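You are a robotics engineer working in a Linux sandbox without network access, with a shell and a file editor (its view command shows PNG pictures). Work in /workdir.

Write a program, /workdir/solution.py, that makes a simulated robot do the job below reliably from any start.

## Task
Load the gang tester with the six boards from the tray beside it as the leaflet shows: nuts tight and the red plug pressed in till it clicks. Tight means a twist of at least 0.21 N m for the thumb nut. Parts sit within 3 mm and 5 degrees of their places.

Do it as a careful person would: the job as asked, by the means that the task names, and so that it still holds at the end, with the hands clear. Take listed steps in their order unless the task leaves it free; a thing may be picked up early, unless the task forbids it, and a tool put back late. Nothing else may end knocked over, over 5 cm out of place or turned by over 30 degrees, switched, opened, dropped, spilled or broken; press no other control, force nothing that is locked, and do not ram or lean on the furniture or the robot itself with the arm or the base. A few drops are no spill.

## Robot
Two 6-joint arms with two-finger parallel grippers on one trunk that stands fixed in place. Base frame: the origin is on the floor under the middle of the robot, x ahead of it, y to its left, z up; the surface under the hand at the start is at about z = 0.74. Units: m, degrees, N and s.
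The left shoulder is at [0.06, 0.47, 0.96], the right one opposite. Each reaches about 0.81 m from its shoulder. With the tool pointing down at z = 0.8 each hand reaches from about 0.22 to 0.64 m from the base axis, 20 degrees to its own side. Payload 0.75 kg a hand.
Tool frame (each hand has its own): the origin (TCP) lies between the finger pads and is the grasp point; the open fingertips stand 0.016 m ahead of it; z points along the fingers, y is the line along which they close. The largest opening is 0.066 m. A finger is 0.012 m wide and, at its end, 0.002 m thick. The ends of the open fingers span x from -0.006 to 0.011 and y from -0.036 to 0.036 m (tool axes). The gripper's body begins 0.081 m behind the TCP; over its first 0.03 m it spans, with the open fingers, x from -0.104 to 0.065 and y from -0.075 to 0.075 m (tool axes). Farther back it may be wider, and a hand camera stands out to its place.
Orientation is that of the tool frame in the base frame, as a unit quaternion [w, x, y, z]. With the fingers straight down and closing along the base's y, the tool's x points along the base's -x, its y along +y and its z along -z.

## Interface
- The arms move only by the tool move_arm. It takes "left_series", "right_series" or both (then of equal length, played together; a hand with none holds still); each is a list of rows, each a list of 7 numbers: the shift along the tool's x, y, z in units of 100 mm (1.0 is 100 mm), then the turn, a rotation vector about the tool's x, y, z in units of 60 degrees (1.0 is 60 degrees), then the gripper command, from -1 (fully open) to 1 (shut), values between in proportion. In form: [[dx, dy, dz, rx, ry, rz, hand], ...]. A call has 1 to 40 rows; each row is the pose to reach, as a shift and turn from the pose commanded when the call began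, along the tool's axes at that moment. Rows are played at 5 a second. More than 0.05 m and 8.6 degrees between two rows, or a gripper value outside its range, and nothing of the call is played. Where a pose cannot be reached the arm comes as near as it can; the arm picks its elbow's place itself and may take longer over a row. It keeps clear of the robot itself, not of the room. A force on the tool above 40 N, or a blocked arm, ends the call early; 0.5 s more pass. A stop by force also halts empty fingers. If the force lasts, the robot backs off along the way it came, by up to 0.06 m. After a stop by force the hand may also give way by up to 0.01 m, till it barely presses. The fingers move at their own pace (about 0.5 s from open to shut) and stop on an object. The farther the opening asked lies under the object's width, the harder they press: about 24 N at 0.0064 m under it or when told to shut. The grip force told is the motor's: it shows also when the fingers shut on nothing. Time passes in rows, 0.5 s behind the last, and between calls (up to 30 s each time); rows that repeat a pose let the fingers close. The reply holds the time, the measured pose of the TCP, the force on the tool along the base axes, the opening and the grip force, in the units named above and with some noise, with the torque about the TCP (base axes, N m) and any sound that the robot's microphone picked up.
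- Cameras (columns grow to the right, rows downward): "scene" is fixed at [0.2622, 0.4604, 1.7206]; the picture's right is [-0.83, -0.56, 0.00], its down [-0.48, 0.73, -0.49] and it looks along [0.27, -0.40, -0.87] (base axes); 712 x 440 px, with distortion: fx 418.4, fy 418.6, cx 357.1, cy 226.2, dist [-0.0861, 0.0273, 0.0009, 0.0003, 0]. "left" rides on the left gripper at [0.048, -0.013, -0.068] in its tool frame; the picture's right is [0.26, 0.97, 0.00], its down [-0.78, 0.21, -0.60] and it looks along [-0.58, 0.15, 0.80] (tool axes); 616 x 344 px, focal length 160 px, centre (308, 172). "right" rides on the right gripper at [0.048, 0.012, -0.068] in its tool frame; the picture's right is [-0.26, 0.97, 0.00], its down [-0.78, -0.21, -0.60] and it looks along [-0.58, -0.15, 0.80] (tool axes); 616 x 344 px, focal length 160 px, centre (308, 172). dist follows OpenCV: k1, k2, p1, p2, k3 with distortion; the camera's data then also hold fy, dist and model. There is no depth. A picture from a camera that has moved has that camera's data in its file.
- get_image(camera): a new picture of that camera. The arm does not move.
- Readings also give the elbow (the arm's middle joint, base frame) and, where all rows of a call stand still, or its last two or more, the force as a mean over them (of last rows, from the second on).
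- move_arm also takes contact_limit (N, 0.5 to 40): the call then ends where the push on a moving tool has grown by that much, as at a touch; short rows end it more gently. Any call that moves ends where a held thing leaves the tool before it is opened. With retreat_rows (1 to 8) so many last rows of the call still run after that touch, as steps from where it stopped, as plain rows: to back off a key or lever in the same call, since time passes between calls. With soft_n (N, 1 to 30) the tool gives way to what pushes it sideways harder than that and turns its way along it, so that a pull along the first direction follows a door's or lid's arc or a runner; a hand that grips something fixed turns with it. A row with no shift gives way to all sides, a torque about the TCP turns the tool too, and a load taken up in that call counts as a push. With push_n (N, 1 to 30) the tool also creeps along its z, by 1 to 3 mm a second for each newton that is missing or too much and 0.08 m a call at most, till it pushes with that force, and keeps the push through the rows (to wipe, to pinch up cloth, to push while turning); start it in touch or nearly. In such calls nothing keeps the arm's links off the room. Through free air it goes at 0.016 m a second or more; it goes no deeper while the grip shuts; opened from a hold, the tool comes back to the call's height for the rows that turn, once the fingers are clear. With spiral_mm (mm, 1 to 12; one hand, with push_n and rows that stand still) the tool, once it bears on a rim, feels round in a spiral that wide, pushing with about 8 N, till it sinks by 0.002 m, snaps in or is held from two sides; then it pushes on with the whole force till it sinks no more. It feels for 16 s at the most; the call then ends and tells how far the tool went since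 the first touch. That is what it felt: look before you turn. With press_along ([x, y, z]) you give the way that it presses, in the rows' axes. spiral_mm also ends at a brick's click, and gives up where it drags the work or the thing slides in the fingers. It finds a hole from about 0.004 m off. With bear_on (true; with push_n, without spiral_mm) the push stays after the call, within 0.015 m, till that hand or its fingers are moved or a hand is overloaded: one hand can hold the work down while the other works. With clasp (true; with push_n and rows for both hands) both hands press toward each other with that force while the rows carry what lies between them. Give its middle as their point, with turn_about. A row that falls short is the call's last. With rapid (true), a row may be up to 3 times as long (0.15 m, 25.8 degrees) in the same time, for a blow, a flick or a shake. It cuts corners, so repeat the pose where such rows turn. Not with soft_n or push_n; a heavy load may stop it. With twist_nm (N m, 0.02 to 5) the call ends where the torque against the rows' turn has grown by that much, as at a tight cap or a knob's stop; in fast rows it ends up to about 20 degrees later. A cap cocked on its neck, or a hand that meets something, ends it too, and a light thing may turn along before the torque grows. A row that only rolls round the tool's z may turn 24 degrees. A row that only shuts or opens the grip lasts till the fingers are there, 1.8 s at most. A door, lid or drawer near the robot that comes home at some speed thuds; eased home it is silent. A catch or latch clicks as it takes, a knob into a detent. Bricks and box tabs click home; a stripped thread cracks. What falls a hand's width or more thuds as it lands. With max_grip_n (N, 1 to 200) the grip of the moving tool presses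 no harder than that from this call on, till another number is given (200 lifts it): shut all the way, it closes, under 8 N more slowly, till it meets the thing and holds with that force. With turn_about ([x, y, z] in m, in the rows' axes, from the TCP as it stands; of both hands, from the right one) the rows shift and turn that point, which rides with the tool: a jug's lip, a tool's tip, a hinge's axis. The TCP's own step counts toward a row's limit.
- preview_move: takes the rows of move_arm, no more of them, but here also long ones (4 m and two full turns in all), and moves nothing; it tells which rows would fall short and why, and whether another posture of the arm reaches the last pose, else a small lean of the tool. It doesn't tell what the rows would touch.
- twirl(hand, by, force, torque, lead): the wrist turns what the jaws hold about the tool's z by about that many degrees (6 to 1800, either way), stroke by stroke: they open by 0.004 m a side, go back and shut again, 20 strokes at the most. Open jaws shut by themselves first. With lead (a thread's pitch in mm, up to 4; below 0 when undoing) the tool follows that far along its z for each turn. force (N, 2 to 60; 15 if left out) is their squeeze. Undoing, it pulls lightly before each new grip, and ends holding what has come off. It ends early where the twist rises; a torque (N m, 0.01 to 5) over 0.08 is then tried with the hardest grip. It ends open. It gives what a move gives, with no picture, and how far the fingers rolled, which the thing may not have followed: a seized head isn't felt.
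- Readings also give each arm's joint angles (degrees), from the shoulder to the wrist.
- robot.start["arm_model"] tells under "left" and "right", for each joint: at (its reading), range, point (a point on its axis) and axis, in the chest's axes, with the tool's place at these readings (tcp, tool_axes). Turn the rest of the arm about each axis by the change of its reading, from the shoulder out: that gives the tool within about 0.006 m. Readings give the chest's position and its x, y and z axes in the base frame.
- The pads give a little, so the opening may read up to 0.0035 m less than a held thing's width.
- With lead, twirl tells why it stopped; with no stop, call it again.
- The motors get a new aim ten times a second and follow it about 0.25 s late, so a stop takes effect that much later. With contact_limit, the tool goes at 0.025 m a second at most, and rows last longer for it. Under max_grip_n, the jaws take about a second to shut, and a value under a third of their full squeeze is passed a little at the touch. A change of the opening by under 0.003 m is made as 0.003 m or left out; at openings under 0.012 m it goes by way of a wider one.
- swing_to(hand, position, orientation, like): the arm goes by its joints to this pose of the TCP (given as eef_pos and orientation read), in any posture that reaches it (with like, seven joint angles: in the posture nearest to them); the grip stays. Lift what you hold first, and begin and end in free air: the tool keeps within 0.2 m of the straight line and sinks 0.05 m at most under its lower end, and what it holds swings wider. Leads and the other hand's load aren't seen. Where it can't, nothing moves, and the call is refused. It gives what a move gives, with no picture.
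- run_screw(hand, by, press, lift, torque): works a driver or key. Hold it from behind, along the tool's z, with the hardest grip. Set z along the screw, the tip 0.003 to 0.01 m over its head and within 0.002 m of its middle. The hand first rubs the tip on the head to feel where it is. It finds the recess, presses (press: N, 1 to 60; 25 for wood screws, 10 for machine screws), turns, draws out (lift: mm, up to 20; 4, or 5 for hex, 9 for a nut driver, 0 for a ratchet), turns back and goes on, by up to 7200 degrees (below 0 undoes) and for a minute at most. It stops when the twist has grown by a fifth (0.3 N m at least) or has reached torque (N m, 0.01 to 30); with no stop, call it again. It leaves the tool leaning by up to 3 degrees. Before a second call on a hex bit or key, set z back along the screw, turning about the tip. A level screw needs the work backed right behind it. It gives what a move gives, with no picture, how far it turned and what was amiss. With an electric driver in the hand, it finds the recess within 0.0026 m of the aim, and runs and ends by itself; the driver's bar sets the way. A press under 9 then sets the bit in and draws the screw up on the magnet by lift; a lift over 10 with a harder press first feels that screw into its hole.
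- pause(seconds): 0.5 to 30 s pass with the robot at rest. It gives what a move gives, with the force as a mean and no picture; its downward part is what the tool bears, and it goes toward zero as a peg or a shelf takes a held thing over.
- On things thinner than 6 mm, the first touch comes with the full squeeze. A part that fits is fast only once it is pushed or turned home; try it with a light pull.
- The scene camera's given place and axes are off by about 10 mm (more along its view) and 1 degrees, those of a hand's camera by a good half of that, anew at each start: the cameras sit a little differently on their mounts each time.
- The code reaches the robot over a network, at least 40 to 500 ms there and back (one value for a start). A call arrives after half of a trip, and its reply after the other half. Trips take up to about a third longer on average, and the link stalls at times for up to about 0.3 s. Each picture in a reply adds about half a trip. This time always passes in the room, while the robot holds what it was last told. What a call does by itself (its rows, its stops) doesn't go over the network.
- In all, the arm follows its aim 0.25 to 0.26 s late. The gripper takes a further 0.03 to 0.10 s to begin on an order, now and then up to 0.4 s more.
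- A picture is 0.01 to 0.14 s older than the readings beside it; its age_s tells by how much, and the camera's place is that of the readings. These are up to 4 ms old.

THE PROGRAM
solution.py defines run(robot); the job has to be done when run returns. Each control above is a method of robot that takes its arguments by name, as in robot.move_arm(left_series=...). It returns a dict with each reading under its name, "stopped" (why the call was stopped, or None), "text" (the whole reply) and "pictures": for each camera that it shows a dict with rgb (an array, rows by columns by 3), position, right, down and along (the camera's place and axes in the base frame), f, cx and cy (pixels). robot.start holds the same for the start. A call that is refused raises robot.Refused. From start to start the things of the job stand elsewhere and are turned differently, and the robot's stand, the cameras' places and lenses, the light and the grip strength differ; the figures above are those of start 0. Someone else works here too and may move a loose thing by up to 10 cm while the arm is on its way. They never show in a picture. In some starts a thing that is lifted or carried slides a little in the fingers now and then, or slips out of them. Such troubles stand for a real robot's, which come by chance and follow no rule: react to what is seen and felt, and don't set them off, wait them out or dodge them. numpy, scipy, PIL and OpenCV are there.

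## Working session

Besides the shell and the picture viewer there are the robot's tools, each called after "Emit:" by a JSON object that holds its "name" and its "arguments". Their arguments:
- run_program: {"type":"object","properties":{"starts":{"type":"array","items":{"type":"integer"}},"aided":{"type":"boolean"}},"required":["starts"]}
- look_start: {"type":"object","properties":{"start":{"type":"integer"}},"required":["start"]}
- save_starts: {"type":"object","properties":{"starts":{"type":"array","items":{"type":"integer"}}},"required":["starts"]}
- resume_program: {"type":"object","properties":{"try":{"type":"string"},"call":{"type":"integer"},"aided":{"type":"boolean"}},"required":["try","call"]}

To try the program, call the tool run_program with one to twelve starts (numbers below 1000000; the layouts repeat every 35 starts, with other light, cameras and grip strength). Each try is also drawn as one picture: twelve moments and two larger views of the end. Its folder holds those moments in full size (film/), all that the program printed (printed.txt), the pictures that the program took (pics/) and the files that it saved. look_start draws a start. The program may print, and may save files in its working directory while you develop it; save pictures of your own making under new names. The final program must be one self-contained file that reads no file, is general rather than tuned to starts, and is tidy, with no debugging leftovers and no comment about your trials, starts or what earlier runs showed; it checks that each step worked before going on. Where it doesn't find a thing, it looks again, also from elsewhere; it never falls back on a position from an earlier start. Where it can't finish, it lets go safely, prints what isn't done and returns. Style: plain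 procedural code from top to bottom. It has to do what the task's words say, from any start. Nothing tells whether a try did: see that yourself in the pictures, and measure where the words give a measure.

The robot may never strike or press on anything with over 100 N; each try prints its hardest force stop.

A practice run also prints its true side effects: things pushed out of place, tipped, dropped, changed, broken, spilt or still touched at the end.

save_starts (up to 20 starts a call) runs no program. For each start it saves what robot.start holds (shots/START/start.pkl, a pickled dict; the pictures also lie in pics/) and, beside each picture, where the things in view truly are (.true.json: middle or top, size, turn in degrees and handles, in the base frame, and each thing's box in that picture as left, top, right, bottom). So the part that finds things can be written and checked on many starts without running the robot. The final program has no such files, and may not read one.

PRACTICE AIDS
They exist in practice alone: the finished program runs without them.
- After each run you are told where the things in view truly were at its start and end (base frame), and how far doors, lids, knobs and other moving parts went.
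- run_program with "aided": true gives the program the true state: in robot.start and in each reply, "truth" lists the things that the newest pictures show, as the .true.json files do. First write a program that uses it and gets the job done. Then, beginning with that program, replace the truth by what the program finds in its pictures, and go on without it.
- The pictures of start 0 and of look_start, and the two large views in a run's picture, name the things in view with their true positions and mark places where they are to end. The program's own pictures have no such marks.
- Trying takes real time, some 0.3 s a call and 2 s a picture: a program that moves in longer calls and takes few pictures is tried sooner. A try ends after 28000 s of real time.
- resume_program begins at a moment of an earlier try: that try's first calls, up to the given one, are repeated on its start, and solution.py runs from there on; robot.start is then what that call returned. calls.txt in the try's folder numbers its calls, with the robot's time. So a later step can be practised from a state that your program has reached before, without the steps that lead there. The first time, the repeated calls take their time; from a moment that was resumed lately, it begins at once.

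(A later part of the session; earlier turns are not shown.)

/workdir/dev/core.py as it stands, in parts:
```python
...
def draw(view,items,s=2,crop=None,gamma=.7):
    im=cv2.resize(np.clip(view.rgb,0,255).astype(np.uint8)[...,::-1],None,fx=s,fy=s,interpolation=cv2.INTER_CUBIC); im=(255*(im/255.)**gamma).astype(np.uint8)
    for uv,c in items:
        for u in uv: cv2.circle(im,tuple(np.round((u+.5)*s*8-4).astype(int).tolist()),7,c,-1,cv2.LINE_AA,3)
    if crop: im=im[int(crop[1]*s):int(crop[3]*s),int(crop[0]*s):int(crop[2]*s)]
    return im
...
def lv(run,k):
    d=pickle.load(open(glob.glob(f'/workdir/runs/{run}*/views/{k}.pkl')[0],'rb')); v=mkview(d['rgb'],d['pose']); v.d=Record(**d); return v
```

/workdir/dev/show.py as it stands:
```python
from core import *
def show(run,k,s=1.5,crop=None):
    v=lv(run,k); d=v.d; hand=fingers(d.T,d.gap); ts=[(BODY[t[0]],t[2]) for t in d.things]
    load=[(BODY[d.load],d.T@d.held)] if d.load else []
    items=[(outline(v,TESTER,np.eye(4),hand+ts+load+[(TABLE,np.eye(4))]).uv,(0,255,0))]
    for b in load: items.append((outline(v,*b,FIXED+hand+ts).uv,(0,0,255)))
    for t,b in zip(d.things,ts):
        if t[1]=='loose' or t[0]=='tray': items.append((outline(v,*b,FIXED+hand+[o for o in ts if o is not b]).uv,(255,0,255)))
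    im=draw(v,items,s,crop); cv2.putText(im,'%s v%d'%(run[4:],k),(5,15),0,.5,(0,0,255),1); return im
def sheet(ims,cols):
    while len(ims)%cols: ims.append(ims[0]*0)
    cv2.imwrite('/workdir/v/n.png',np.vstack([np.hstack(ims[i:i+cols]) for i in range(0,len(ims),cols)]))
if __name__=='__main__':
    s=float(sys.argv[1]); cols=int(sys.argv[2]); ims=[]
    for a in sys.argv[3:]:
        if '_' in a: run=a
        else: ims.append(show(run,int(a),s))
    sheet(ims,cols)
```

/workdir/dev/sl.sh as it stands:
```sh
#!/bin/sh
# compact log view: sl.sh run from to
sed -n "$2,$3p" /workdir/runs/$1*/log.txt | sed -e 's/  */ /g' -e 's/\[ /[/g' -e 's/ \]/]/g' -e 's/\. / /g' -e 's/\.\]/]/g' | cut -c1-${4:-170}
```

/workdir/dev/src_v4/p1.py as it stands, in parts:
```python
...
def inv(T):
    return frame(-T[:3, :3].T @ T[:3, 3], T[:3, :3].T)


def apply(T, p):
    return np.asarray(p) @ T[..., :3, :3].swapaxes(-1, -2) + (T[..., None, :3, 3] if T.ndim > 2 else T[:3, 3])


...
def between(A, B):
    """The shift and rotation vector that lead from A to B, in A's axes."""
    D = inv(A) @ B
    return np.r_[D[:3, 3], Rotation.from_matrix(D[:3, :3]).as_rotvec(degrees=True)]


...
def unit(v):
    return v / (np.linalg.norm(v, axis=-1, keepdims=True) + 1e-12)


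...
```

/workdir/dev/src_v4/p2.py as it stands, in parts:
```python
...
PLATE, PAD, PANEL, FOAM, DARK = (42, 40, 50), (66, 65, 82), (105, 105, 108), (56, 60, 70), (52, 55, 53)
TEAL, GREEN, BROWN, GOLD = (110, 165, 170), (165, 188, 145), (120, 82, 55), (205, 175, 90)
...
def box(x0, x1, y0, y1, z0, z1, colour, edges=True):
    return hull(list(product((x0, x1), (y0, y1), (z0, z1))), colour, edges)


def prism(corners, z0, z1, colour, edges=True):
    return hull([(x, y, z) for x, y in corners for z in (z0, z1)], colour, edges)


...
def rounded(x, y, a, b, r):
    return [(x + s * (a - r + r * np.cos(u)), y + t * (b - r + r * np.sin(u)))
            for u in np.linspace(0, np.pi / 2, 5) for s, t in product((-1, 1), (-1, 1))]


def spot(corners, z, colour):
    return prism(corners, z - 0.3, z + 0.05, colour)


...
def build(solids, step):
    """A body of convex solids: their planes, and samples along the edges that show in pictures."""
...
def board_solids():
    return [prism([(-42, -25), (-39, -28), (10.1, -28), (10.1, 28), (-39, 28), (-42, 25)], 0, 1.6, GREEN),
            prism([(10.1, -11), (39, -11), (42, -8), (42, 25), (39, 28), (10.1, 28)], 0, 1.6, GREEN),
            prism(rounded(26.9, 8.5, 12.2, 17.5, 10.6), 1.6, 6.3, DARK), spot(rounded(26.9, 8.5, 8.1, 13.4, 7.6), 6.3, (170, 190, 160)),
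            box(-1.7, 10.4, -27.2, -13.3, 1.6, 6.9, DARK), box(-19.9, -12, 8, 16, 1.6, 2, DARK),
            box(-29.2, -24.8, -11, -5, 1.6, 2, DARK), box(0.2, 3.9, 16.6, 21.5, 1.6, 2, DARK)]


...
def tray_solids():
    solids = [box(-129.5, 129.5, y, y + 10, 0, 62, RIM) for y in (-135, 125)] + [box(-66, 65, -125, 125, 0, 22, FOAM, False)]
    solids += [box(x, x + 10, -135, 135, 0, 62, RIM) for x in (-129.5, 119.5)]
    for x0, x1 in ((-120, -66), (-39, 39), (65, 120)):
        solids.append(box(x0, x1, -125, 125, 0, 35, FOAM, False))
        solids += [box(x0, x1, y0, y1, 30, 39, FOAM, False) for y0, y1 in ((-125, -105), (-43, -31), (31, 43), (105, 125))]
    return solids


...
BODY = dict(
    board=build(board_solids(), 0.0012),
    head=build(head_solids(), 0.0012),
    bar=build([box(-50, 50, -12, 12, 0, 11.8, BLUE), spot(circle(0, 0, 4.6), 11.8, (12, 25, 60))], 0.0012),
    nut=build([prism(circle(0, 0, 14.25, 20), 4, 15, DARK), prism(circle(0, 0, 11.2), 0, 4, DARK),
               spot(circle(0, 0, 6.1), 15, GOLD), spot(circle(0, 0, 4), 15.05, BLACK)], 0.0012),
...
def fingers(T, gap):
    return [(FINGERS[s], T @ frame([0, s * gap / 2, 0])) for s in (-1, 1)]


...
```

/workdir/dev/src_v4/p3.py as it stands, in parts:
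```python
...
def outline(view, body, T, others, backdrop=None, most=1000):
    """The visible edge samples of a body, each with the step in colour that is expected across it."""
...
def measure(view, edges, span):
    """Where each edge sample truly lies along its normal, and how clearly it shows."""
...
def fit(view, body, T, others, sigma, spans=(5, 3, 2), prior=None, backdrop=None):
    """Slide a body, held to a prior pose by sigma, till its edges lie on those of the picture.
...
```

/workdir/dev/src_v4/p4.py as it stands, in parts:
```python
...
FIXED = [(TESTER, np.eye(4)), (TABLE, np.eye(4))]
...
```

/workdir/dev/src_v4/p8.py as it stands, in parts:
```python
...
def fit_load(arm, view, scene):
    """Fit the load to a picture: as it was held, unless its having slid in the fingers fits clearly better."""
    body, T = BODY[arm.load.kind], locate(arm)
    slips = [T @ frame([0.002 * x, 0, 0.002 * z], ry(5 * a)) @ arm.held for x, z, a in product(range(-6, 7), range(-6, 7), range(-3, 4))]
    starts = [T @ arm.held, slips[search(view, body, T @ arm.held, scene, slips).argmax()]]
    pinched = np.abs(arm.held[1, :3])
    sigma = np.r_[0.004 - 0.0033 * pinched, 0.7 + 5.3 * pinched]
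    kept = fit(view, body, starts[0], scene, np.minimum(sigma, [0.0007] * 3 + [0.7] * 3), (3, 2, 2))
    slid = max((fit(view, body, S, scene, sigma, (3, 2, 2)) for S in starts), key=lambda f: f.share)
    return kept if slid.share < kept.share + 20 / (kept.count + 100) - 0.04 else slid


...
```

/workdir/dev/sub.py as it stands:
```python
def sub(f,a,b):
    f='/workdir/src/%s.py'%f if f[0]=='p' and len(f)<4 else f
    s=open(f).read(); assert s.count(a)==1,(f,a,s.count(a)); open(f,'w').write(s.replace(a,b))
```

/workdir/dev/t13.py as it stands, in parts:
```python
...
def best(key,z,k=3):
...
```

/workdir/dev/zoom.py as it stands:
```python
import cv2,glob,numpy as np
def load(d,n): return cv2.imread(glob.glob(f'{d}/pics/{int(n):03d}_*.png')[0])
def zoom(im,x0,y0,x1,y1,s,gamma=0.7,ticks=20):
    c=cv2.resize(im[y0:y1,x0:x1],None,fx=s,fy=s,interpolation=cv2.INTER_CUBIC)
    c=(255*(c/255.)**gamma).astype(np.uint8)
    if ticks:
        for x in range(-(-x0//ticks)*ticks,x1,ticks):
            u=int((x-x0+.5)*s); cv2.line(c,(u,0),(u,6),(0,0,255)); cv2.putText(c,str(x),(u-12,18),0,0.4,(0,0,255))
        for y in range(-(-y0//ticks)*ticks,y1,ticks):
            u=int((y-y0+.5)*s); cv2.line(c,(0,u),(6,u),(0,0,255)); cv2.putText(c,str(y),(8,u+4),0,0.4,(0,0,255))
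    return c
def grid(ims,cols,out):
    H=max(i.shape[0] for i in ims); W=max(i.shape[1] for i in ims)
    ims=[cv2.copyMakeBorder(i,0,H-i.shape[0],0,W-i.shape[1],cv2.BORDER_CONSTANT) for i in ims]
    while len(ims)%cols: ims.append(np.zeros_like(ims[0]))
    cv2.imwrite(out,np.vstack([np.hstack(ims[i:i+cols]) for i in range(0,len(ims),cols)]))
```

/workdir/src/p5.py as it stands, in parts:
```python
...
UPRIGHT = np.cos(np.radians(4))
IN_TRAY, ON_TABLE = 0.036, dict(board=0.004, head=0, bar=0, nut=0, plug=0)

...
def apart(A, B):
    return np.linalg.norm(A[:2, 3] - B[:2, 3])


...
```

```bash
cd /workdir; cp -r src dev/src_v5; grep -n "PLAN\|TROUBLE\|RELEASED" runs/029_start3/log.txt | sed -e 's/  */ /g' | cut -c1-150 | head -30; sh dev/sl.sh 029_start3 30 75 150
```

```text
13: 67.2 PLAN board l c2.9 p-12 from [-41. 334. 37. -14.] to [-210. 110. 4. 90.] call 25 cpu 2.9
29: 131.7 RELEASED board 0.88/521 [ 1.1 -0.3 -0.9 0.3 -0.1 -0.1] up -0.7 TRUE [-208.5 108.8 5. ] y0 t0
30: 131.7 PLAN board r c10.5 p54 from [-209. 110. 3. 90.] to [66. 0. 56. 0.] call 44 cpu 1.2
49: 200.9 TROUBLE <run_path>.Trouble: stopped in row 4 (right hand): the force on the tool passed its limit at 40 N (the readings are from after the s
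57: 221.3 RELEASED board 0.87/531 [-0.2 1.3 0.2 0.5 0.4 -0.5] up 0.8 TRUE [-209.5 110.8 5. ] y-1 t0
58: 221.3 PLAN board r c10.3 p54 from [-210. 111. 4. 90.] to [66. 0. 56. 0.] call 81 cpu 1.1
77: 278.3 TROUBLE <run_path>.Trouble: something is in the way of a board
85: 299.3 RELEASED board 0.69/500 [-0.3 -2.3 0.3 -1.6 1.1 0.7] up 2.0 TRUE [-210.5 102.8 5. ] y0 t0
86: 299.3 PLAN board r c10.4 p54 from [-210. 108. 4. 91.] to [66. 0. 56. 0.] call 118 cpu 1.1
101: 343.2 TROUBLE <run_path>.Trouble: something is in the way of a board
109: 361.4 RELEASED board 0.85/530 [ 0.5 0.6 0.5 0.7 -0.1 0.2] up 0.8 TRUE [-208.5 30.8 5. ] y-90 t0
110: 361.4 PLAN board None call 147 cpu 1.1
115: 372.3 PLAN board None call 150 cpu 1.0
120: 386.1 PLAN board None call 153 cpu 1.3
125: 399.8 PLAN board None call 156 cpu 1.2
130: 412.4 PLAN board None call 159 cpu 1.3
135: 423.2 PLAN board None call 162 cpu 1.1
140: 434.4 PLAN board None call 165 cpu 1.2
145: 446.4 PLAN board None call 168 cpu 1.4
 131.7 PLAN board r c10.5 p54 from [-209 110 3 90] to [66 0 56 0] call 44 cpu 1.2
 143.5 travel l [-200 427 263] err [0.7 0.1 0.9 0.1 -0.2 -0] q [16 -18 121 -5 62 -153] cpu 0.3
 149.7 travel r [-209 87 58] err [1 0.3 0.1 -0.1 0.2 -0.2] q [51 46 89 95 32 -121] cpu 0.1
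 149.7 look 7 call 49 False [0 0 0]
 149.7 update board6 head6 bar3 nut3 plug1 new [] gone [] cpu 4.3
 157.3 slide r by [-2.2 -1.5 -24.6] err [0.5 0.3 -0.3 -0 -0 0] F [-2.8 -2.9 2.5]
 157.3 look 8 call 51 False [0 0 0]
 164.1 slide r by [-0.4 -0.3 -17.7] err [0.1 0.1 3.4 0.3 0.4 -0.4] F [-6 -7.7 8.4]
 165.4 fingers 0 ->54.8 moved [0.2 0.5 0.1] F [-4.5 -6.2 7.2]
 167.4 load v9 - 0.67/323 slip [-0.2 0.4 0.5] off [-274.2 108.4 -23.1 -0.2 0.2 89.9] up -23.0 Fz -6 TRUE [-207.5 109.8 34] y0 t0
 175.9 travel r [44 0 103] err [-1.1 0.5 -0.6 -0.1 0.3 -0.1] q [48 62 44 -55 48 77] cpu 0.4
 175.9 load v10 + 0.61/235 slip [4.5 0.3 -1.8] off [3.5 -1.3 33.6 -0.1 -1.8 -0.9] up 34.9 Fz 1 TRUE [65.5 -0.2 91] y-90 t0
 180.6 slide r by [-3.1 0.8 -19.7] err [-2.3 1.3 0.8 0.1 0 0.1] F [1.1 0.3 2.2]
 180.6 load v11 - 0.72/262 slip [4.1 -0.7 -0.5] off [1.8 2.1 13.1 0.4 -0.5 -0] up 13.6 Fz 2 TRUE [59.5 2.8 71] y-89 t2
 184.2 load v12 - 0.76/191 slip [-3.4 0 1.7] off [-2.9 -1 2.1 0.1 1.6 -0.1] up 3.3 Fz 8 TRUE [58.5 -0.2 60] y-89 t3
 188.6 load v13 - 0.47/109 slip [0 0 0] off [3.5 -0.5 -0.9 0.1 -0.1 -0] up -0.8 Fz 7 TRUE [65.5 -0.2 57] y-89 t0
 192.7 load v14 - 0.59/143 slip [-0.1 0.2 -0.4] off [3.1 -0.8 -0.2 1.5 -0.7 -0.1] up 1.0 Fz 4 TRUE [64.5 -1.2 58] y-89 t1
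 196.8 load v15 + 0.63/161 slip [8.4 -1.9 -2.8] off [11.7 -1.5 -1.9 0.7 -3.2 0.2] up 0.7 Fz 3 TRUE [64.5 -1.2 58] y-90 t1
 199.9 TEXT move_arm | right joints allow a turn about the tool's z of: [90.0, -250.0] stops so far: 1, the hardest at 40 N stopped in row 4 (right ha
 200.9 TROUBLE <run_path>.Trouble: stopped in row 4 (right hand): the force on the tool passed its limit at 40 N (the readings are from after the stop
 209.5 travel r [-211 76 56] err [-3.4 -0.1 -1.1 -0.1 0.1 0.5] q [51 44 92 89 30 -116] cpu 0.5
 209.5 load v16 - 0.74/420 slip [-14.1 5.8 -10.5] off [-280.3 95.8 -13.8 8.3 -8.2 90.4] up -6.2 Fz 2 TRUE [-213.5 96.8 42] y1 t9
 213.6 slide r by [4 17 -21.2] err [-1.3 -1.5 -1.5 -0.2 0.3 0.1] F [-4.8 -6.5 2.3]
 213.6 load v17 - 0.70/458 slip [1.5 -0.7 -0] off [-277.4 109.9 -40.7 -0.2 -0 90.7] up -40.6 Fz 2 TRUE [-210.5 109.8 16] y0 t2
 217.1 slide r by [1.3 0.1 -13.8] err [-0.4 1.4 2.7 0.4 -0.4 0.1] F [-2.9 -3.5 4.3]
 219.5 fingers 66 ->65.7 moved [-0.1 -0.1 0] F [-1.9 -1.1 -0.6]
 221.3 look 18 call 81 False [0 0 0]
 221.3 RELEASED board 0.87/531 [-0.2 1.3 0.2 0.5 0.4 -0.5] up 0.8 TRUE [-209.5 110.8 5] y-1 t0
 221.3 PLAN board r c10.3 p54 from [-210 111 4 90] to [66 0 56 0] call 81 cpu 1.1
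 226.4 travel r [-210 89 59] err [-1.4 -0.6 -6 -0.3 0.3 -0.1] q [51 46 90 96 31 -121] cpu 0.1
 226.4 look 19 call 84 False [0 0 0]
 226.4 update board6 head6 bar3 nut3 plug1 new [] gone [] cpu 2.8
 231.9 slide r by [1.8 1.8 -18.5] err [-0.8 -0.2 -1.3 -0.3 0.2 -0.1] F [-3.9 -4.8 3.6]
 231.9 look 20 call 86 False [0 0 0]
 238.3 slide r by [0.7 -0 -16.2] err [0.5 0.3 3.1 0.2 0.3 -0.1] F [-6 -9.6 8.5]
 240.2 fingers 0 ->54.8 moved [1 0.4 -0.1] F [-2.7 -4 5.3]
 242.2 load v21 - 0.60/359 slip [-0.3 -0.1 -0.2] off [-273.1 112.2 -22 -0.1 -0.8 89.1] up -21.5 Fz -7 TRUE [-207.5 112.8 34] y0 t0
 251.3 travel r [44 0 104] err [-1.4 0.4 1.2 0.2 0.1 0] q [48 62 44 -53 48 76] cpu 0.7
 251.3 load v22 + 0.63/262 slip [4.3 0.1 -1.5] off [2.7 -0.3 33.8 -0 -1.3 -0.9] up 34.8 Fz 3 TRUE [64.5 0.8 91] y-89 t0
 254.0 slide r by [-2.4 -0.1 -20.3] err [-1.5 0.8 0.3 0.3 -0.1 -0.2] F [-0.7 0.8 2]
 254.0 load v23 - 0.78/256 slip [0 -0.4 0.3] off [-1.4 1.4 13.1 0.5 0.1 -0] up 13.4 Fz 2 TRUE [60.5 1.8 71] y-89 t2
 257.7 load v24 - 0.66/271 slip [-0.2 -0 -0.7] off [-0.5 3.1 4.1 0.4 -0.9 0.5] up 5.0 Fz 9 TRUE [61.5 2.8 63] y-88 t1
 261.6 load v25 - 0.70/306 slip [-0.2 0.3 -1] off [-0.7 2.2 3.9 0.1 -1.4 0.9] up 5.0 Fz 10 TRUE [61.5 1.8 63] y-88 t1
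 265.5 load v26 - 0.73/282 slip [-0.1 0.1 -0.1] off [-2.4 0.2 3.4 0.1 -0.3 0.6] up 3.7 Fz 8 TRUE [60.5 -0.2 62] y-89 t1
 269.5 load v27 + 0.72/226 slip [-1 0.2 1.8] off [-1 -0.5 2.5 0.1 1.9 0.8] up 4.0 Fz 9 TRUE [62.5 -0.2 60] y-89 t4
 273.9 load v28 - 0.66/166 slip [9.8 -1.9 -2.4] off [11.2 -1.6 -2.3 0.2 -2.5 0.4] up -0.4 Fz 7 TRUE [64.5 -1.2 57] y-90 t0
```

```bash
cd /workdir/dev; python - <<'E'
from sub import *
sub('p2',"""            prism(rounded(26.9, 8.5, 12.2""","""            box(-40.5, 9, -26.5, 26.5, -4, 0, DARK), box(12, 40, -9.5, 26.5, -4, 0, DARK),
            prism(rounded(26.9, 8.5, 12.2""")
sub('p2',"box(x0, x1, -125, 125, 0, 35, FOAM, False)","box(x0, x1, -125, 125, 0, 32, FOAM, False)")
E
cat > t66.py <<'E'
from core import *
from show import sheet
run=sys.argv[1]; ks=list(map(int,sys.argv[2:])); ims=[]
H=None
for k in ks:
    v=lv(run,k); d=v.d
    if H is None: H=lv(run,k+1).d.held
    hand=fingers(d.T,d.gap); ts=[(BODY[t[0]],t[2]) for t in d.things]
    arm=Record(load=Record(kind=d.load),held=H)
    locate=lambda a:d.T
    import core; core.locate=locate
    sc=FIXED+hand+ts
    f=core.fit_load(arm,v,sc); k0=fit(v,BODY[d.load],d.T@H,sc,[.0007]*3+[.7]*3,(3,2,2))
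    tr=d.truth['things'] if isinstance(d.truth,dict) else d.truth
    c=min((np.array(t['centre'])-[.5585,-.0298,.74] for t in tr if d.load in t['name']),key=lambda p:np.linalg.norm(p-f.pose[:3,3]))
    print(k,'kept %.2f/%d'%(k0.share,k0.count),'taken %.2f/%d'%(f.share,f.count),'slip',between(H,inv(d.T)@f.pose)*[1e3,1e3,1e3,1,1,1],'pos',f.pose[:3,3]*1e3,'true',c*1e3)
    ims.append(draw(v,[(outline(v,BODY[d.load],d.T@H,sc).uv,(0,0,255))],1.6,(100,60,500,344)))
sheet(ims,2)
E
python t66.py 029_start3 9 10 11 12 13 14 15; python t66.py 029_start3 21 22 23 24 25 26 27 28;  python t66.py 029_start3 9 10 12 15
```

```text
9 kept 0.68/379 taken 0.68/379 slip [-0.16 -0.08 -0.01  0.03  0.02 -0.2 ] pos [-208.08  108.28   32.35] true [-207.5  109.8   34. ]
10 kept 0.59/279 taken 0.59/279 slip [ 0.16 -0.29  0.53  0.02 -1.03 -0.42] pos [65.22 -0.69 89.29] true [65.5 -0.2 91. ]
11 kept 0.73/280 taken 0.73/280 slip [ 0.32 -0.41  0.4  -0.01 -0.86 -0.6 ] pos [59.58  1.73 69.51] true [59.5  2.8 71. ]
12 kept 0.69/184 taken 0.78/199 slip [ 3.89 -0.25 -0.25  0.09 -0.35 -0.48] pos [61.9  -1.01 57.74] true [58.5 -0.2 60. ]
13 kept 0.43/130 taken 0.62/132 slip [12.82 -0.19 -1.26 -0.08 -2.07  0.35] pos [77.15 -0.3  53.57] true [65.5 -0.2 57. ]
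14 kept 0.56/147 taken 0.64/148 slip [ 6.77  0.05 -0.34 -0.12 -1.21  0.06] pos [70.82 -1.06 55.03] true [64.5 -1.2 58. ]
15 kept 0.56/151 taken 0.63/153 slip [ 5.88 -0.89 -1.23 -0.72 -4.39  0.02] pos [70.1  -1.99 54.25] true [64.5 -1.2 58. ]
21 kept 0.63/414 taken 0.63/420 slip [ 0.29 -0.03 -0.03 -0.03 -0.11 -0.06] pos [-207.01  112.49   33.5 ] true [-207.5  112.8   34. ]
22 kept 0.59/291 taken 0.65/302 slip [ 3.04 -0.51  0.18 -0.43 -1.52 -1.  ] pos [67.45 -0.24 89.44] true [64.5  0.8 91. ]
23 kept 0.72/260 taken 0.77/281 slip [ 5.44  0.23 -0.47 -0.01 -1.28 -0.24] pos [65.68  1.64 68.35] true [60.5  1.8 71. ]
24 kept 0.67/257 taken 0.67/257 slip [-0.1   0.14  0.13  0.15 -1.14 -0.23] pos [61.29  2.73 60.12] true [61.5  2.8 63. ]
25 kept 0.59/251 taken 0.72/306 slip [ 6.4   0.4  -0.18 -0.09 -3.26  0.02] pos [67.73  2.27 59.18] true [61.5  1.8 63. ]
26 kept 0.63/236 taken 0.74/287 slip [ 3.75  0.09  0.15  0.25 -3.   -0.1 ] pos [63.54  0.17 58.97] true [60.5 -0.2 62. ]
27 kept 0.70/227 taken 0.70/227 slip [-0.26  0.15  0.65  0.41 -0.75  0.51] pos [61.9  -0.7  58.57] true [62.5 -0.2 60. ]
28 kept 0.52/178 taken 0.62/174 slip [ 5.25 -0.66 -0.95 -0.68 -4.94  0.18] pos [69.71 -1.81 53.85] true [64.5 -1.2 57. ]
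9 kept 0.68/379 taken 0.68/379 slip [-0.16 -0.08 -0.01  0.03  0.02 -0.2 ] pos [-208.08  108.28   32.35] true [-207.5  109.8   34. ]
10 kept 0.59/279 taken 0.59/279 slip [ 0.16 -0.29  0.53  0.02 -1.03 -0.42] pos [65.22 -0.69 89.29] true [65.5 -0.2 91. ]
12 kept 0.69/184 taken 0.78/199 slip [ 3.89 -0.25 -0.25  0.09 -0.35 -0.48] pos [61.9  -1.01 57.74] true [58.5 -0.2 60. ]
15 kept 0.56/151 taken 0.63/153 slip [ 5.88 -0.89 -1.23 -0.72 -4.39  0.02] pos [70.1  -1.99 54.25] true [64.5 -1.2 58. ]
```

View /workdir/v/n.png

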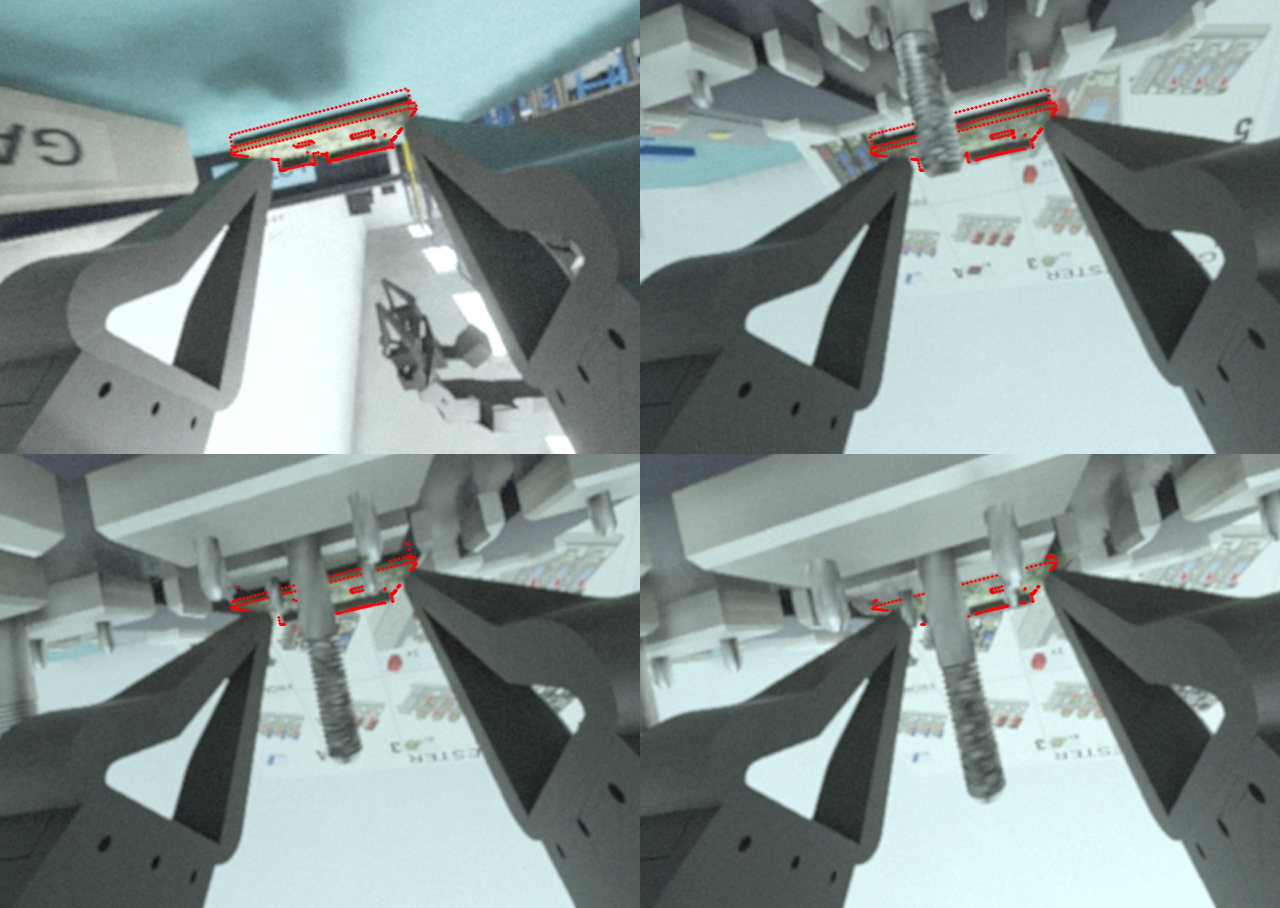

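```bash
cd /workdir/dev; cat > t67.py <<'E'
from core import *
from show import sheet
ims=[]
for run,k in(('029_start3',9),('029_start3',21),('029_start3',8)):
    v=lv(run,k); d=v.d; hand=fingers(d.T,d.gap); ts=[(BODY[t[0]],t[2]) for t in d.things]
    if d.load: P=d.T@lv(run,k+1).d.held; crop=(230,100,380,180)
    else:
        P=min((t[2] for t in d.things if t[0]=='board'),key=lambda P:apart(P,d.T)); ts=[t for t in ts if t[1] is not P]; crop=(230,40,380,120)
    print(apply(inv(P),v.pose[:3,3])*1e3)
    ims.append(draw(v,[],4.2,crop)); ims.append(draw(v,[(outline(v,BODY['board'],P,FIXED+hand+ts).uv,(0,0,255))],4.2,crop))
sheet([i[:335,:629] for i in ims],2)
E
python t67.py
```

```text
[-112.41   12.21   15.21]
[-111.95   12.17   16.64]
[-112.62   11.9    30.61]
```

View /workdir/v/n.png

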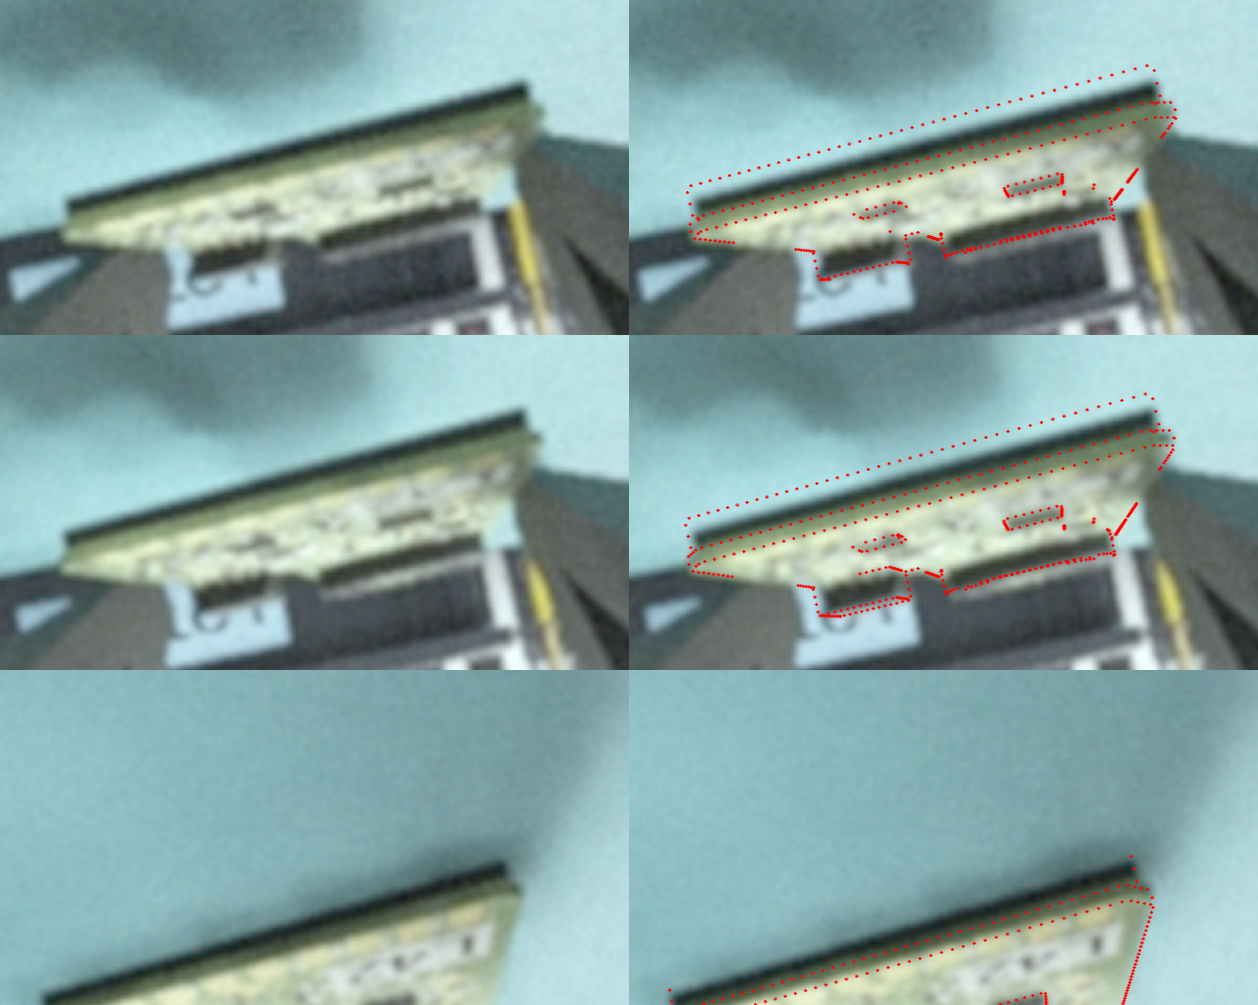

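```bash
cd /workdir/dev; cat > t68.py <<'E'
from core import *
import core
V=[]
for run in sorted(glob.glob('/workdir/runs/029_*')+glob.glob('/workdir/runs/026_*')):
    name=os.path.basename(run); prev=None; n=0; ng=0
    for k in range(1,110):
        try: v=lv(name,k)
        except Exception: break
        d=v.d
        if d.load=='board' and prev!='board':
            eye=apply(inv(d.T@d.held),v.pose[:3,3]); graz=eye[2]<.03
            if graz and ng<2 or not graz and n<2:
                ng+=graz; n+=not graz
                v.P=d.T@d.held; v.sc=FIXED+fingers(d.T,d.gap)+[(BODY[t[0]],t[2]) for t in d.things]; v.graz=graz; V.append(v)
        prev=d.load
print(len(V),sum(v.graz for v in V))
def solids(p):
    zb,zl,ix,iy,zo,zc,zt=p
    return [prism([(-42, -25), (-39, -28), (10.1, -28), (10.1, 28), (-39, 28), (-42, 25)], zb, zt, GREEN),
            prism([(10.1, -11), (39, -11), (42, -8), (42, 25), (39, 28), (10.1, 28)], zb, zt, GREEN),
            box(-42+ix, 9, -28+iy, 28-iy, zl, zb, DARK), box(12, 40, -9.5, 28-iy, zl, zb, DARK),
            prism(rounded(26.9, 8.5, 12.2, 17.5, 10.6), zt, zo, DARK), spot(rounded(26.9, 8.5, 8.1, 13.4, 7.6), zo, (170, 190, 160)),
            box(-1.7, 10.4, -27.2, -13.3, zt, zc, DARK), box(-19.9, -12, 8, 16, zt, zt+.4, DARK),
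            box(-29.2, -24.8, -11, -5, zt, zt+.4, DARK), box(0.2, 3.9, 16.6, 21.5, zt, zt+.4, DARK)]
def score(p):
    b=build(solids(p),.0012); out=[]
    for v in V:
        f=fit(v,b,v.P,v.sc,[.001]*3+[1.5]*3,(3,2,2)); e=outline(v,b,f.pose,v.sc); t,c=measure(v,e,2); m=((t-e.uv)*e.normal).sum(1)
        out.append((np.mean((c>.2)*np.exp(-.5*(m/.5)**2)),f.share))
    out=np.array(out); g=np.array([v.graz for v in V]); return out[g].mean(0),out[~g].mean(0)
p=np.array([-.3,-3,1.5,1.5,6.3,6.9,1.6]); best=score(p); print(best)
for rnd,st in enumerate((.4,.2)):
  for i in range(6):
    for s in(1,-1):
        ok=False
        while True:
            q=p.copy(); q[i]+=s*st; sc=score(q)
            if sc[0][0]+sc[1][0]>best[0][0]+best[1][0]+.001: p,best,ok=q,sc,True
            else: break
        if ok: break
  print(p,best,flush=True)
E
time python t68.py
```

```text
24 7
(array([0.65, 0.84]), array([0.85, 0.94]))
[-0.3 -3.   2.3  1.1  6.3  6.5  1.6] (array([0.68, 0.85]), array([0.85, 0.94]))
[-0.3 -3.   2.3  1.1  6.3  6.5  1.6] (array([0.68, 0.85]), array([0.85, 0.94]))
real	2m6.719s
user	2m5.378s
sys	0m0.737s
```

```bash
cd /workdir/dev; python - <<'E'
from sub import *
sub('p2',"(-39, 28), (-42, 25)], 0, 1.6, GREEN)","(-39, 28), (-42, 25)], -0.3, 1.6, GREEN)")
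sub('p2',"(39, 28), (10.1, 28)], 0, 1.6, GREEN)","(39, 28), (10.1, 28)], -0.3, 1.6, GREEN)")
sub('p2',"box(-40.5, 9, -26.5, 26.5, -4, 0, DARK), box(12, 40, -9.5, 26.5, -4, 0, DARK)","box(-39.7, 9, -26.9, 26.9, -3, -0.3, DARK), box(12, 39.7, -9.7, 26.9, -3, -0.3, DARK)")
sub('p2',"-27.2, -13.3, 1.6, 6.9, DARK)","-27.2, -13.3, 1.6, 6.6, DARK)")
sub('p5',"dict(board=0.004, head=0","dict(board=0.0035, head=0")
E
python t66.py 029_start3 9 10 11 12 13 14 15; python t66.py 029_start3 21 22 23 24 25 26 27 28;  python t66.py 029_start3 9 13 14 15
```

```text
9 kept 0.80/355 taken 0.80/355 slip [ 0.58 -0.05  0.08 -0.05  0.08 -0.12] pos [-208.11  109.02   32.44] true [-207.5  109.8   34. ]
10 kept 0.72/288 taken 0.72/288 slip [ 0.49 -0.31  0.61  0.01 -0.84 -0.33] pos [65.56 -0.72 89.37] true [65.5 -0.2 91. ]
11 kept 0.76/286 taken 0.76/286 slip [ 0.46 -0.43  0.41  0.05 -0.75 -0.53] pos [59.72  1.71 69.52] true [59.5  2.8 71. ]
12 kept 0.72/186 taken 0.72/186 slip [ 0.13 -0.37  0.04  0.09  0.28 -0.57] pos [58.16 -1.18 58.18] true [58.5 -0.2 60. ]
13 kept 0.46/131 taken 0.55/133 slip [ 6.13 -0.82 -0.94 -0.53 -3.53  0.08] pos [70.48 -1.04 53.95] true [65.5 -0.2 57. ]
14 kept 0.58/148 taken 0.63/148 slip [ 6.3   0.1  -0.19 -0.17 -0.85  0.08] pos [70.34 -1.02 55.18] true [64.5 -1.2 58. ]
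15 kept 0.58/153 taken 0.62/152 slip [ 6.09 -0.89 -1.22 -0.71 -4.2   0.07] pos [70.31 -1.98 54.26] true [64.5 -1.2 58. ]
21 kept 0.77/420 taken 0.77/420 slip [ 0.65 -0.04 -0.04 -0.05  0.17  0.03] pos [-207.    112.85   33.5 ] true [-207.5  112.8   34. ]
22 kept 0.69/293 taken 0.77/301 slip [ 4.27 -0.5   0.06 -0.34 -1.42 -0.88] pos [68.68 -0.22 89.32] true [64.5  0.8 91. ]
23 kept 0.74/265 taken 0.78/275 slip [ 3.04 -0.02 -0.18  0.12 -0.78 -0.19] pos [63.3   1.36 68.69] true [60.5  1.8 71. ]
24 kept 0.71/278 taken 0.71/278 slip [-0.02  0.1   0.13  0.15 -1.12 -0.11] pos [61.37  2.69 60.12] true [61.5  2.8 63. ]
25 kept 0.65/298 taken 0.73/328 slip [ 4.77  0.35 -0.02  0.09 -3.02 -0.02] pos [66.11  2.19 59.39] true [61.5  1.8 63. ]
26 kept 0.70/278 taken 0.75/293 slip [ 3.1   0.09  0.25  0.19 -2.78 -0.06] pos [62.9   0.16 59.1 ] true [60.5 -0.2 62. ]
27 kept 0.72/244 taken 0.75/244 slip [ 2.15  0.41  0.41  0.48 -1.06  0.45] pos [64.3  -0.43 58.19] true [62.5 -0.2 60. ]
28 kept 0.53/167 taken 0.66/166 slip [ 9.28 -0.08 -0.33  0.15 -1.22  0.42] pos [73.76 -1.26 54.39] true [64.5 -1.2 57. ]
9 kept 0.80/355 taken 0.80/355 slip [ 0.58 -0.05  0.08 -0.05  0.08 -0.12] pos [-208.11  109.02   32.44] true [-207.5  109.8   34. ]
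13 kept 0.46/131 taken 0.55/133 slip [ 6.13 -0.82 -0.94 -0.53 -3.53  0.08] pos [70.48 -1.04 53.95] true [65.5 -0.2 57. ]
14 kept 0.58/148 taken 0.63/148 slip [ 6.3   0.1  -0.19 -0.17 -0.85  0.08] pos [70.34 -1.02 55.18] true [64.5 -1.2 58. ]
15 kept 0.58/153 taken 0.62/152 slip [ 6.09 -0.89 -1.22 -0.71 -4.2   0.07] pos [70.31 -1.98 54.26] true [64.5 -1.2 58. ]
```

```bash
cd /workdir/dev; python - <<'E'
from sub import *
sub('p8','''    """Fit the load to a picture: as it was held, unless its having slid in the fingers fits clearly better."""''',
'''    """Fit the load to a picture: as it was held, unless its having slid fits clearly better, the more so in a flat view."""''')
sub('p8','''    return kept if slid.share < kept.share + 20 / (kept.count + 100) - 0.04 else slid''',
'''    flatness = max(0, 0.45 - abs(unit(apply(inv(kept.pose), view.pose[:3, 3]))[2]))
    return kept if slid.share < kept.share + 20 / (kept.count + 100) - 0.04 + flatness / 2 else slid''')
E
cd ..; grep -n "TROUBLE\|PLAN\|RELEASED\|HUNT\|STATE" runs/029_start4/log.txt | sed -e 's/  */ /g' -e 's/<run_path>.Trouble: //' | cut -c1-130 | head -40
```

```text
12: 59.4 STATE 0 call 25 cpu 150 real 465
13: 59.4 PLAN board l c2.8 p-9 from [-42. 354. 38. -0.] to [-210. 30. 4. 90.] call 25 cpu 3.3
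29: 130.8 RELEASED board 0.86/519 [-0.6 -1.9 -0.4 -0.1 -0.1 0. ] up -0.2 TRUE [-210.5 27.8 5. ] y0 t0
30: 130.8 PLAN board r c9.0 p45 flip from [-211. 28. 4. 90.] to [66. 0. 56. 0.] call 44 cpu 1.1
47: 188.0 RELEASED board 0.96/422 [0.8 0.1 0.1 0.5 0.5 0.2] up 0.6 TRUE [66.5 -0.2 57. ] y-90 t0
48: 188.0 STATE 1 call 69 cpu 182 real 598
49: 188.0 PLAN board l c3.4 p0 from [ 61. 353. 35. -0.] to [-210. 30. 4. 0.] call 69 cpu 9.0
66: 238.8 RELEASED board 0.93/558 [-1.6 0.1 -0.8 -0.1 -0.1 0.1] up -0.7 TRUE [-211.5 29.8 5. ] y-90 t0
67: 238.8 PLAN board r c3.1 p-15 from [-212. 30. 3. 0.] to [-66. 0. 56. 180.] call 90 cpu 1.0
84: 287.3 RELEASED board 0.93/357 [-0.2 -0.1 0.8 -0. -0.8 0.2] up 1.4 TRUE [-66.5 -0.2 57. ] y90 t0
85: 287.3 STATE 2 call 112 cpu 215 real 726
86: 287.3 PLAN board l c3.8 p9 flip from [-42. 280. 35. -0.] to [-210. 30. 4. -90.] call 112 cpu 2.4
104: 335.6 RELEASED board 0.91/498 [ 0.8 -1.2 -0.1 -0.2 -0.2 -0.1] up 0.1 TRUE [-209.5 28.8 5. ] y180 t0
105: 335.6 PLAN board l c3.9 p42 flip from [-209. 29. 4. -90.] to [66. 82. 56. 0.] call 134 cpu 0.4
121: 372.9 RELEASED board 0.96/362 [ 0.3 0.1 0.5 -0.3 0.4 0.1] up 0.9 TRUE [65.5 81.8 57. ] y-90 t0
122: 372.9 STATE 3 call 155 cpu 240 real 825
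123: 372.9 PLAN board l c2.8 p-9 from [-41. 427. 36. 0.] to [-66. 82. 56. 180.] call 155 cpu 0.4
139: 415.7 RELEASED board 0.89/416 [-0.6 0.7 0.1 -0.1 -0.2 0.1] up 0.3 TRUE [-67.5 82.8 57. ] y90 t0
140: 415.7 STATE 4 call 175 cpu 255 real 882
141: 415.7 PLAN board l c3.9 p-3 from [ 63. 427. 37. -0.] to [-210. 30. 4. 90.] call 175 cpu 6.3
151: 446.2 TROUBLE stopped in row 11 (left hand): the held thing left the tool; the commanded pose is now the measured one
155: 448.8 HUNT v50 board [] cpu 0.0
160: 464.7 HUNT v51 board [] cpu 0.0
164: 482.0 HUNT v52 board [] cpu 0.0
168: 495.9 HUNT v53 board [] cpu 0.0
172: 510.4 HUNT v54 board [] cpu 0.0
176: 518.4 HUNT v55 board [] cpu 0.0
181: 538.9 HUNT v56 board [] cpu 0.0
185: 547.4 HUNT v57 board [] cpu 0.0
189: 560.0 HUNT v58 board [] cpu 0.0
193: 577.5 HUNT v59 board [] cpu 0.0
197: 586.7 HUNT v60 board [] cpu 0.0
198: 586.7 PLAN board None call 222 cpu 2.8
203: 598.2 HUNT v61 board [] cpu 0.0
207: 607.2 HUNT v62 board [] cpu 0.0
211: 622.0 HUNT v63 board [] cpu 0.0
215: 636.5 HUNT v64 board [] cpu 0.0
219: 646.5 HUNT v65 board [] cpu 0.0
224: 659.4 HUNT v66 board [] cpu 0.0
228: 674.0 HUNT v67 board [] cpu 0.0
```

```bash
cd /workdir; for r in 4 13 10 9; do echo == $r; grep -n "TROUBLE\|PLAN\|RELEASED\|STATE" runs/029_start$r/log.txt | grep -v "PLAN.*None" | sed -e 's/  */ /g' -e 's/<run_path>.Trouble: //' -e 's/\. / /g' | grep -B1 -A0 "TROUBLE" | cut -c1-120 | head -24; done
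```

```text
== 4
141: 415.7 PLAN board l c3.9 p-3 from [ 63 427 37 -0.] to [-210 30 4 90.] call 175 cpu 6.3
151: 446.2 TROUBLE stopped in row 11 (left hand): the held thing left the tool; the commanded pose is now the measured o
--
301: 892.7 PLAN board r c3.1 p27 flip from [-210 27 4 89.] to [ 66 -82 56 0.] call 306 cpu 0.4
309: 919.5 TROUBLE stopped in row 1 (right hand): the force on the tool passed its limit at 40 N (the readings are from 
== 13
30: 121.5 PLAN board r c13.3 p45 flip from [-211 29 3 90.] to [66 0 56 0.] call 44 cpu 1.0
40: 156.9 TROUBLE stopped in row 5 (right hand): the held thing left the tool; the commanded pose is now the measured on
44: 159.9 PLAN board r c10.2 p54 from [-212 27 4 93.] to [66 0 56 0.] call 60 cpu 1.1
48: 170.9 TROUBLE no room to take a board
52: 180.1 PLAN board r c17.6 p45 from [-210 28 4 94.] to [66 0 56 0.] call 66 cpu 1.4
60: 210.6 TROUBLE stopped in row 1 (right hand): the force on the tool passed its limit at 40 N (the readings are from a
--
161: 455.0 PLAN board l c3.3 p-3 from [-102 420 36 -0.] to [-210 30 4 90.] call 191 cpu 4.8
171: 492.3 TROUBLE stopped in row 15 (left hand): the held thing left the tool; the commanded pose is now the measured o
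--
272: 755.4 PLAN head r c2.9 p-30 from [-133 -382 1 35.] to [-33 0 58 180.] call 318 cpu 0.6
281: 775.3 TROUBLE stopped in row 5 (right hand): the held thing left the tool; the commanded pose is now the measured o
--
322: 862.3 PLAN head l c3.3 p36 flip from [-211 112 0 60.] to [33 82 58 0.] call 373 cpu 0.4
333: 887.6 TROUBLE stopped in row 6 (left hand): the held thing left the tool; the commanded pose is now the measured on
--
374: 991.4 PLAN head l c2.4 p6 flip from [-225 197 4 -33.] to [-210 30 0 30.] call 436 cpu 5.6
378:1002.4 TROUBLE a head is not where it was
--
440:1149.0 PLAN head l c2.5 p3 flip from [-224 196 5 -33.] to [-210 30 0 0.] call 511 cpu 3.8
445:1163.1 TROUBLE a head is not where it was
449:1168.0 PLAN head l c2.5 p6 flip from [-224 196 5 -33.] to [-210 30 0 0.] call 519 cpu 5.7
453:1178.1 TROUBLE a head is not where it was
457:1184.5 PLAN head l c2.4 p6 flip from [-225 196 5 -33.] to [-210 30 0 0.] call 525 cpu 5.7
== 10
34: 158.5 PLAN board r c11.5 p45 flip from [-209 30 3 90.] to [66 0 56 0.] call 47 cpu 1.3
39: 182.7 TROUBLE a board is not where it was
== 9
```

```bash
cd /workdir; sh dev/sl.sh 029_start4 301 345 140; echo; sh dev/sl.sh 029_start13 52 61 140
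```

```text
 892.7 PLAN board r c3.1 p27 flip from [-210 27 4 89] to [66 -82 56 0] call 306 cpu 0.4
 913.1 travel r [-210 13 57] err [0.5 -0.2 1.3 0.1 -0.2 -0.1] q [53 37 93 28 29 122] cpu 0.2
 913.1 look 87 call 310 False [0 0 0]
 913.1 update board1 head6 bar3 nut3 plug1 new [] gone [] cpu 1.1
 915.9 slide r by [-1.7 0.2 -27] err [0.1 -1.2 -0.9 0 0.1 -0.2] F [-0.8 0.1 2.4]
 915.9 look 88 call 312 False [0 0 0]
 917.9 slide r by [-0 1.2 -17.1] err [1.1 -0.4 2.1 -0.1 0.1 -0.3] F [-3.3 -7 8.1]
 918.7 TEXT move_arm | right joints allow a turn about the tool's z of: [60.0, -290.0] stops so far: 1, the hardest at 40 N stopped in row 1
 919.5 TROUBLE <run_path>.Trouble: stopped in row 1 (right hand): the force on the tool passed its limit at 40 N (the readings are from afte
 920.6 fingers 66 ->65.7 moved [0.5 -0.4 -0.2] F [1.2 1.3 -2]
 922.4 look 89 call 318 True [1 0.3 1.2]
 922.4 update board1 head6 bar3 nut3 plug1 new [] gone [] cpu 5.0
 922.4 HUNT v89 board [] cpu 0.0
 922.4 SURVEY board
 939.0 travel r [-89 -92 268] err [-0.5 1.2 -0.1 -0 -0.2 -0.1] q [49 15 89 -28 45 -145] cpu 0.3
 939.0 look 90 call 322 True [-0.9 -0.1 -1]
 939.0 update board1 head6 bar3 nut3 plug1 new [] gone [] cpu 10.8
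 939.0 HUNT v90 board [] cpu 0.0
 953.3 travel r [-221 2 189] err [-2.1 1.1 0.1 0.1 0.1 0.3] q [66 21 92 -27 44 -137] cpu 0.1
 953.3 look 91 call 325 True [-0.4 0.5 -0.2]
 953.3 update board1 head6 bar3 nut3 plug1 new [] gone [] cpu 5.5
 953.3 HUNT v91 board [] cpu 0.0
 966.3 travel r [-57 -69 207] err [-0.8 0.1 0.8 -0.1 0.1 0.1] q [42 41 50 -4 79 22] cpu 0.2
 966.3 look 92 call 328 True [0.3 -0.5 -0.8]
 966.3 update board1 head6 bar3 nut3 plug1 new [] gone [] cpu 5.1
 966.3 HUNT v92 board [] cpu 0.0
 978.1 travel r [12 -293 228] err [-0.5 0.8 0.3 -0.2 -0.2 -0.1] q [19 13 99 -10 29 -160] cpu 0.2
 978.1 look 93 call 331 True [0.2 -0.1 0.1]
 978.1 update board1 head6 bar3 nut3 plug1 new [] gone [] cpu 7.8
 978.1 HUNT v93 board [] cpu 0.0
 989.0 travel r [-122 -360 241] err [-0.5 0.4 0.1 0.2 -0.2 0.1] q [14 -11 122 -4 39 -167] cpu 0.1
 989.0 look 94 call 334 True [0.1 0.1 0.2]
 989.0 update board1 head6 bar3 nut3 plug1 new [] gone [] cpu 4.7
 989.0 HUNT v94 board [] cpu 0.0
 996.5 travel r [-197 -372 261] err [-0.1 0.3 -0 -0.1 0 -0.2] q [16 -18 121 -5 62 -152] cpu 0.0
1000.1 travel l [-99 149 267] err [0.2 1.9 -0.7 0.2 0.1 0.1] q [45 12 92 -16 41 -164] cpu 0.1
1000.1 look 95 call 339 True [0.5 0.4 0.1]
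1000.1 update board1 head6 bar3 nut3 plug1 new [] gone [] cpu 9.3
1000.1 HUNT v95 board [] cpu 0.0
1012.9 travel l [-184 39 195] err [0.6 1.4 0.7 -0 0 -0.1] q [61 25 85 -23 45 -146] cpu 0.1
1012.9 look 96 call 342 True [-0.3 0.1 0.8]
1012.9 update board1 head6 bar3 nut3 plug1 new [] gone [] cpu 5.9
1012.9 HUNT v96 board [] cpu 0.0
1025.8 travel l [-86 80 196] err [-1 -0.1 0.5 0.2 0.2 -0.2] q [46 44 47 -2 79 10] cpu 0.2
1025.8 look 97 call 345 True [-0.3 -0.1 -0.2]

 180.1 PLAN board r c17.6 p45 from [-210 28 4 94] to [66 0 56 0] call 66 cpu 1.4
 195.9 travel r [-209 9 59] err [0.8 -1.1 -0.2 -0.1 -0.2 -0.3] q [46 37 101 76 32 -112] cpu 0.1
 195.9 look 12 call 69 False [0 0 0]
 195.9 update board6 head6 bar3 nut3 plug1 new [] gone [] cpu 5.1
 203.1 slide r by [-2.6 0.4 -25.1] err [0.7 -0.8 0 -0.1 -0.2 -0.2] F [1.4 0.5 3.2]
 203.1 look 13 call 71 False [0 0 0]
 209.0 slide r by [-0.4 0.9 -17.9] err [1.4 -0.1 2.6 0 -0 -0.4] F [-4.8 -8.5 9.9]
 209.8 TEXT move_arm | right joints allow a turn about the tool's z of: [290.0, -50.0] stops so far: 1, the hardest at 40 N stopped in row 1
 210.6 TROUBLE <run_path>.Trouble: stopped in row 1 (right hand): the force on the tool passed its limit at 40 N (the readings are from afte
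 211.8 fingers 66 ->65.9 moved [-0.6 -0.6 -0.5] F [0.6 0.2 -0.7]
```

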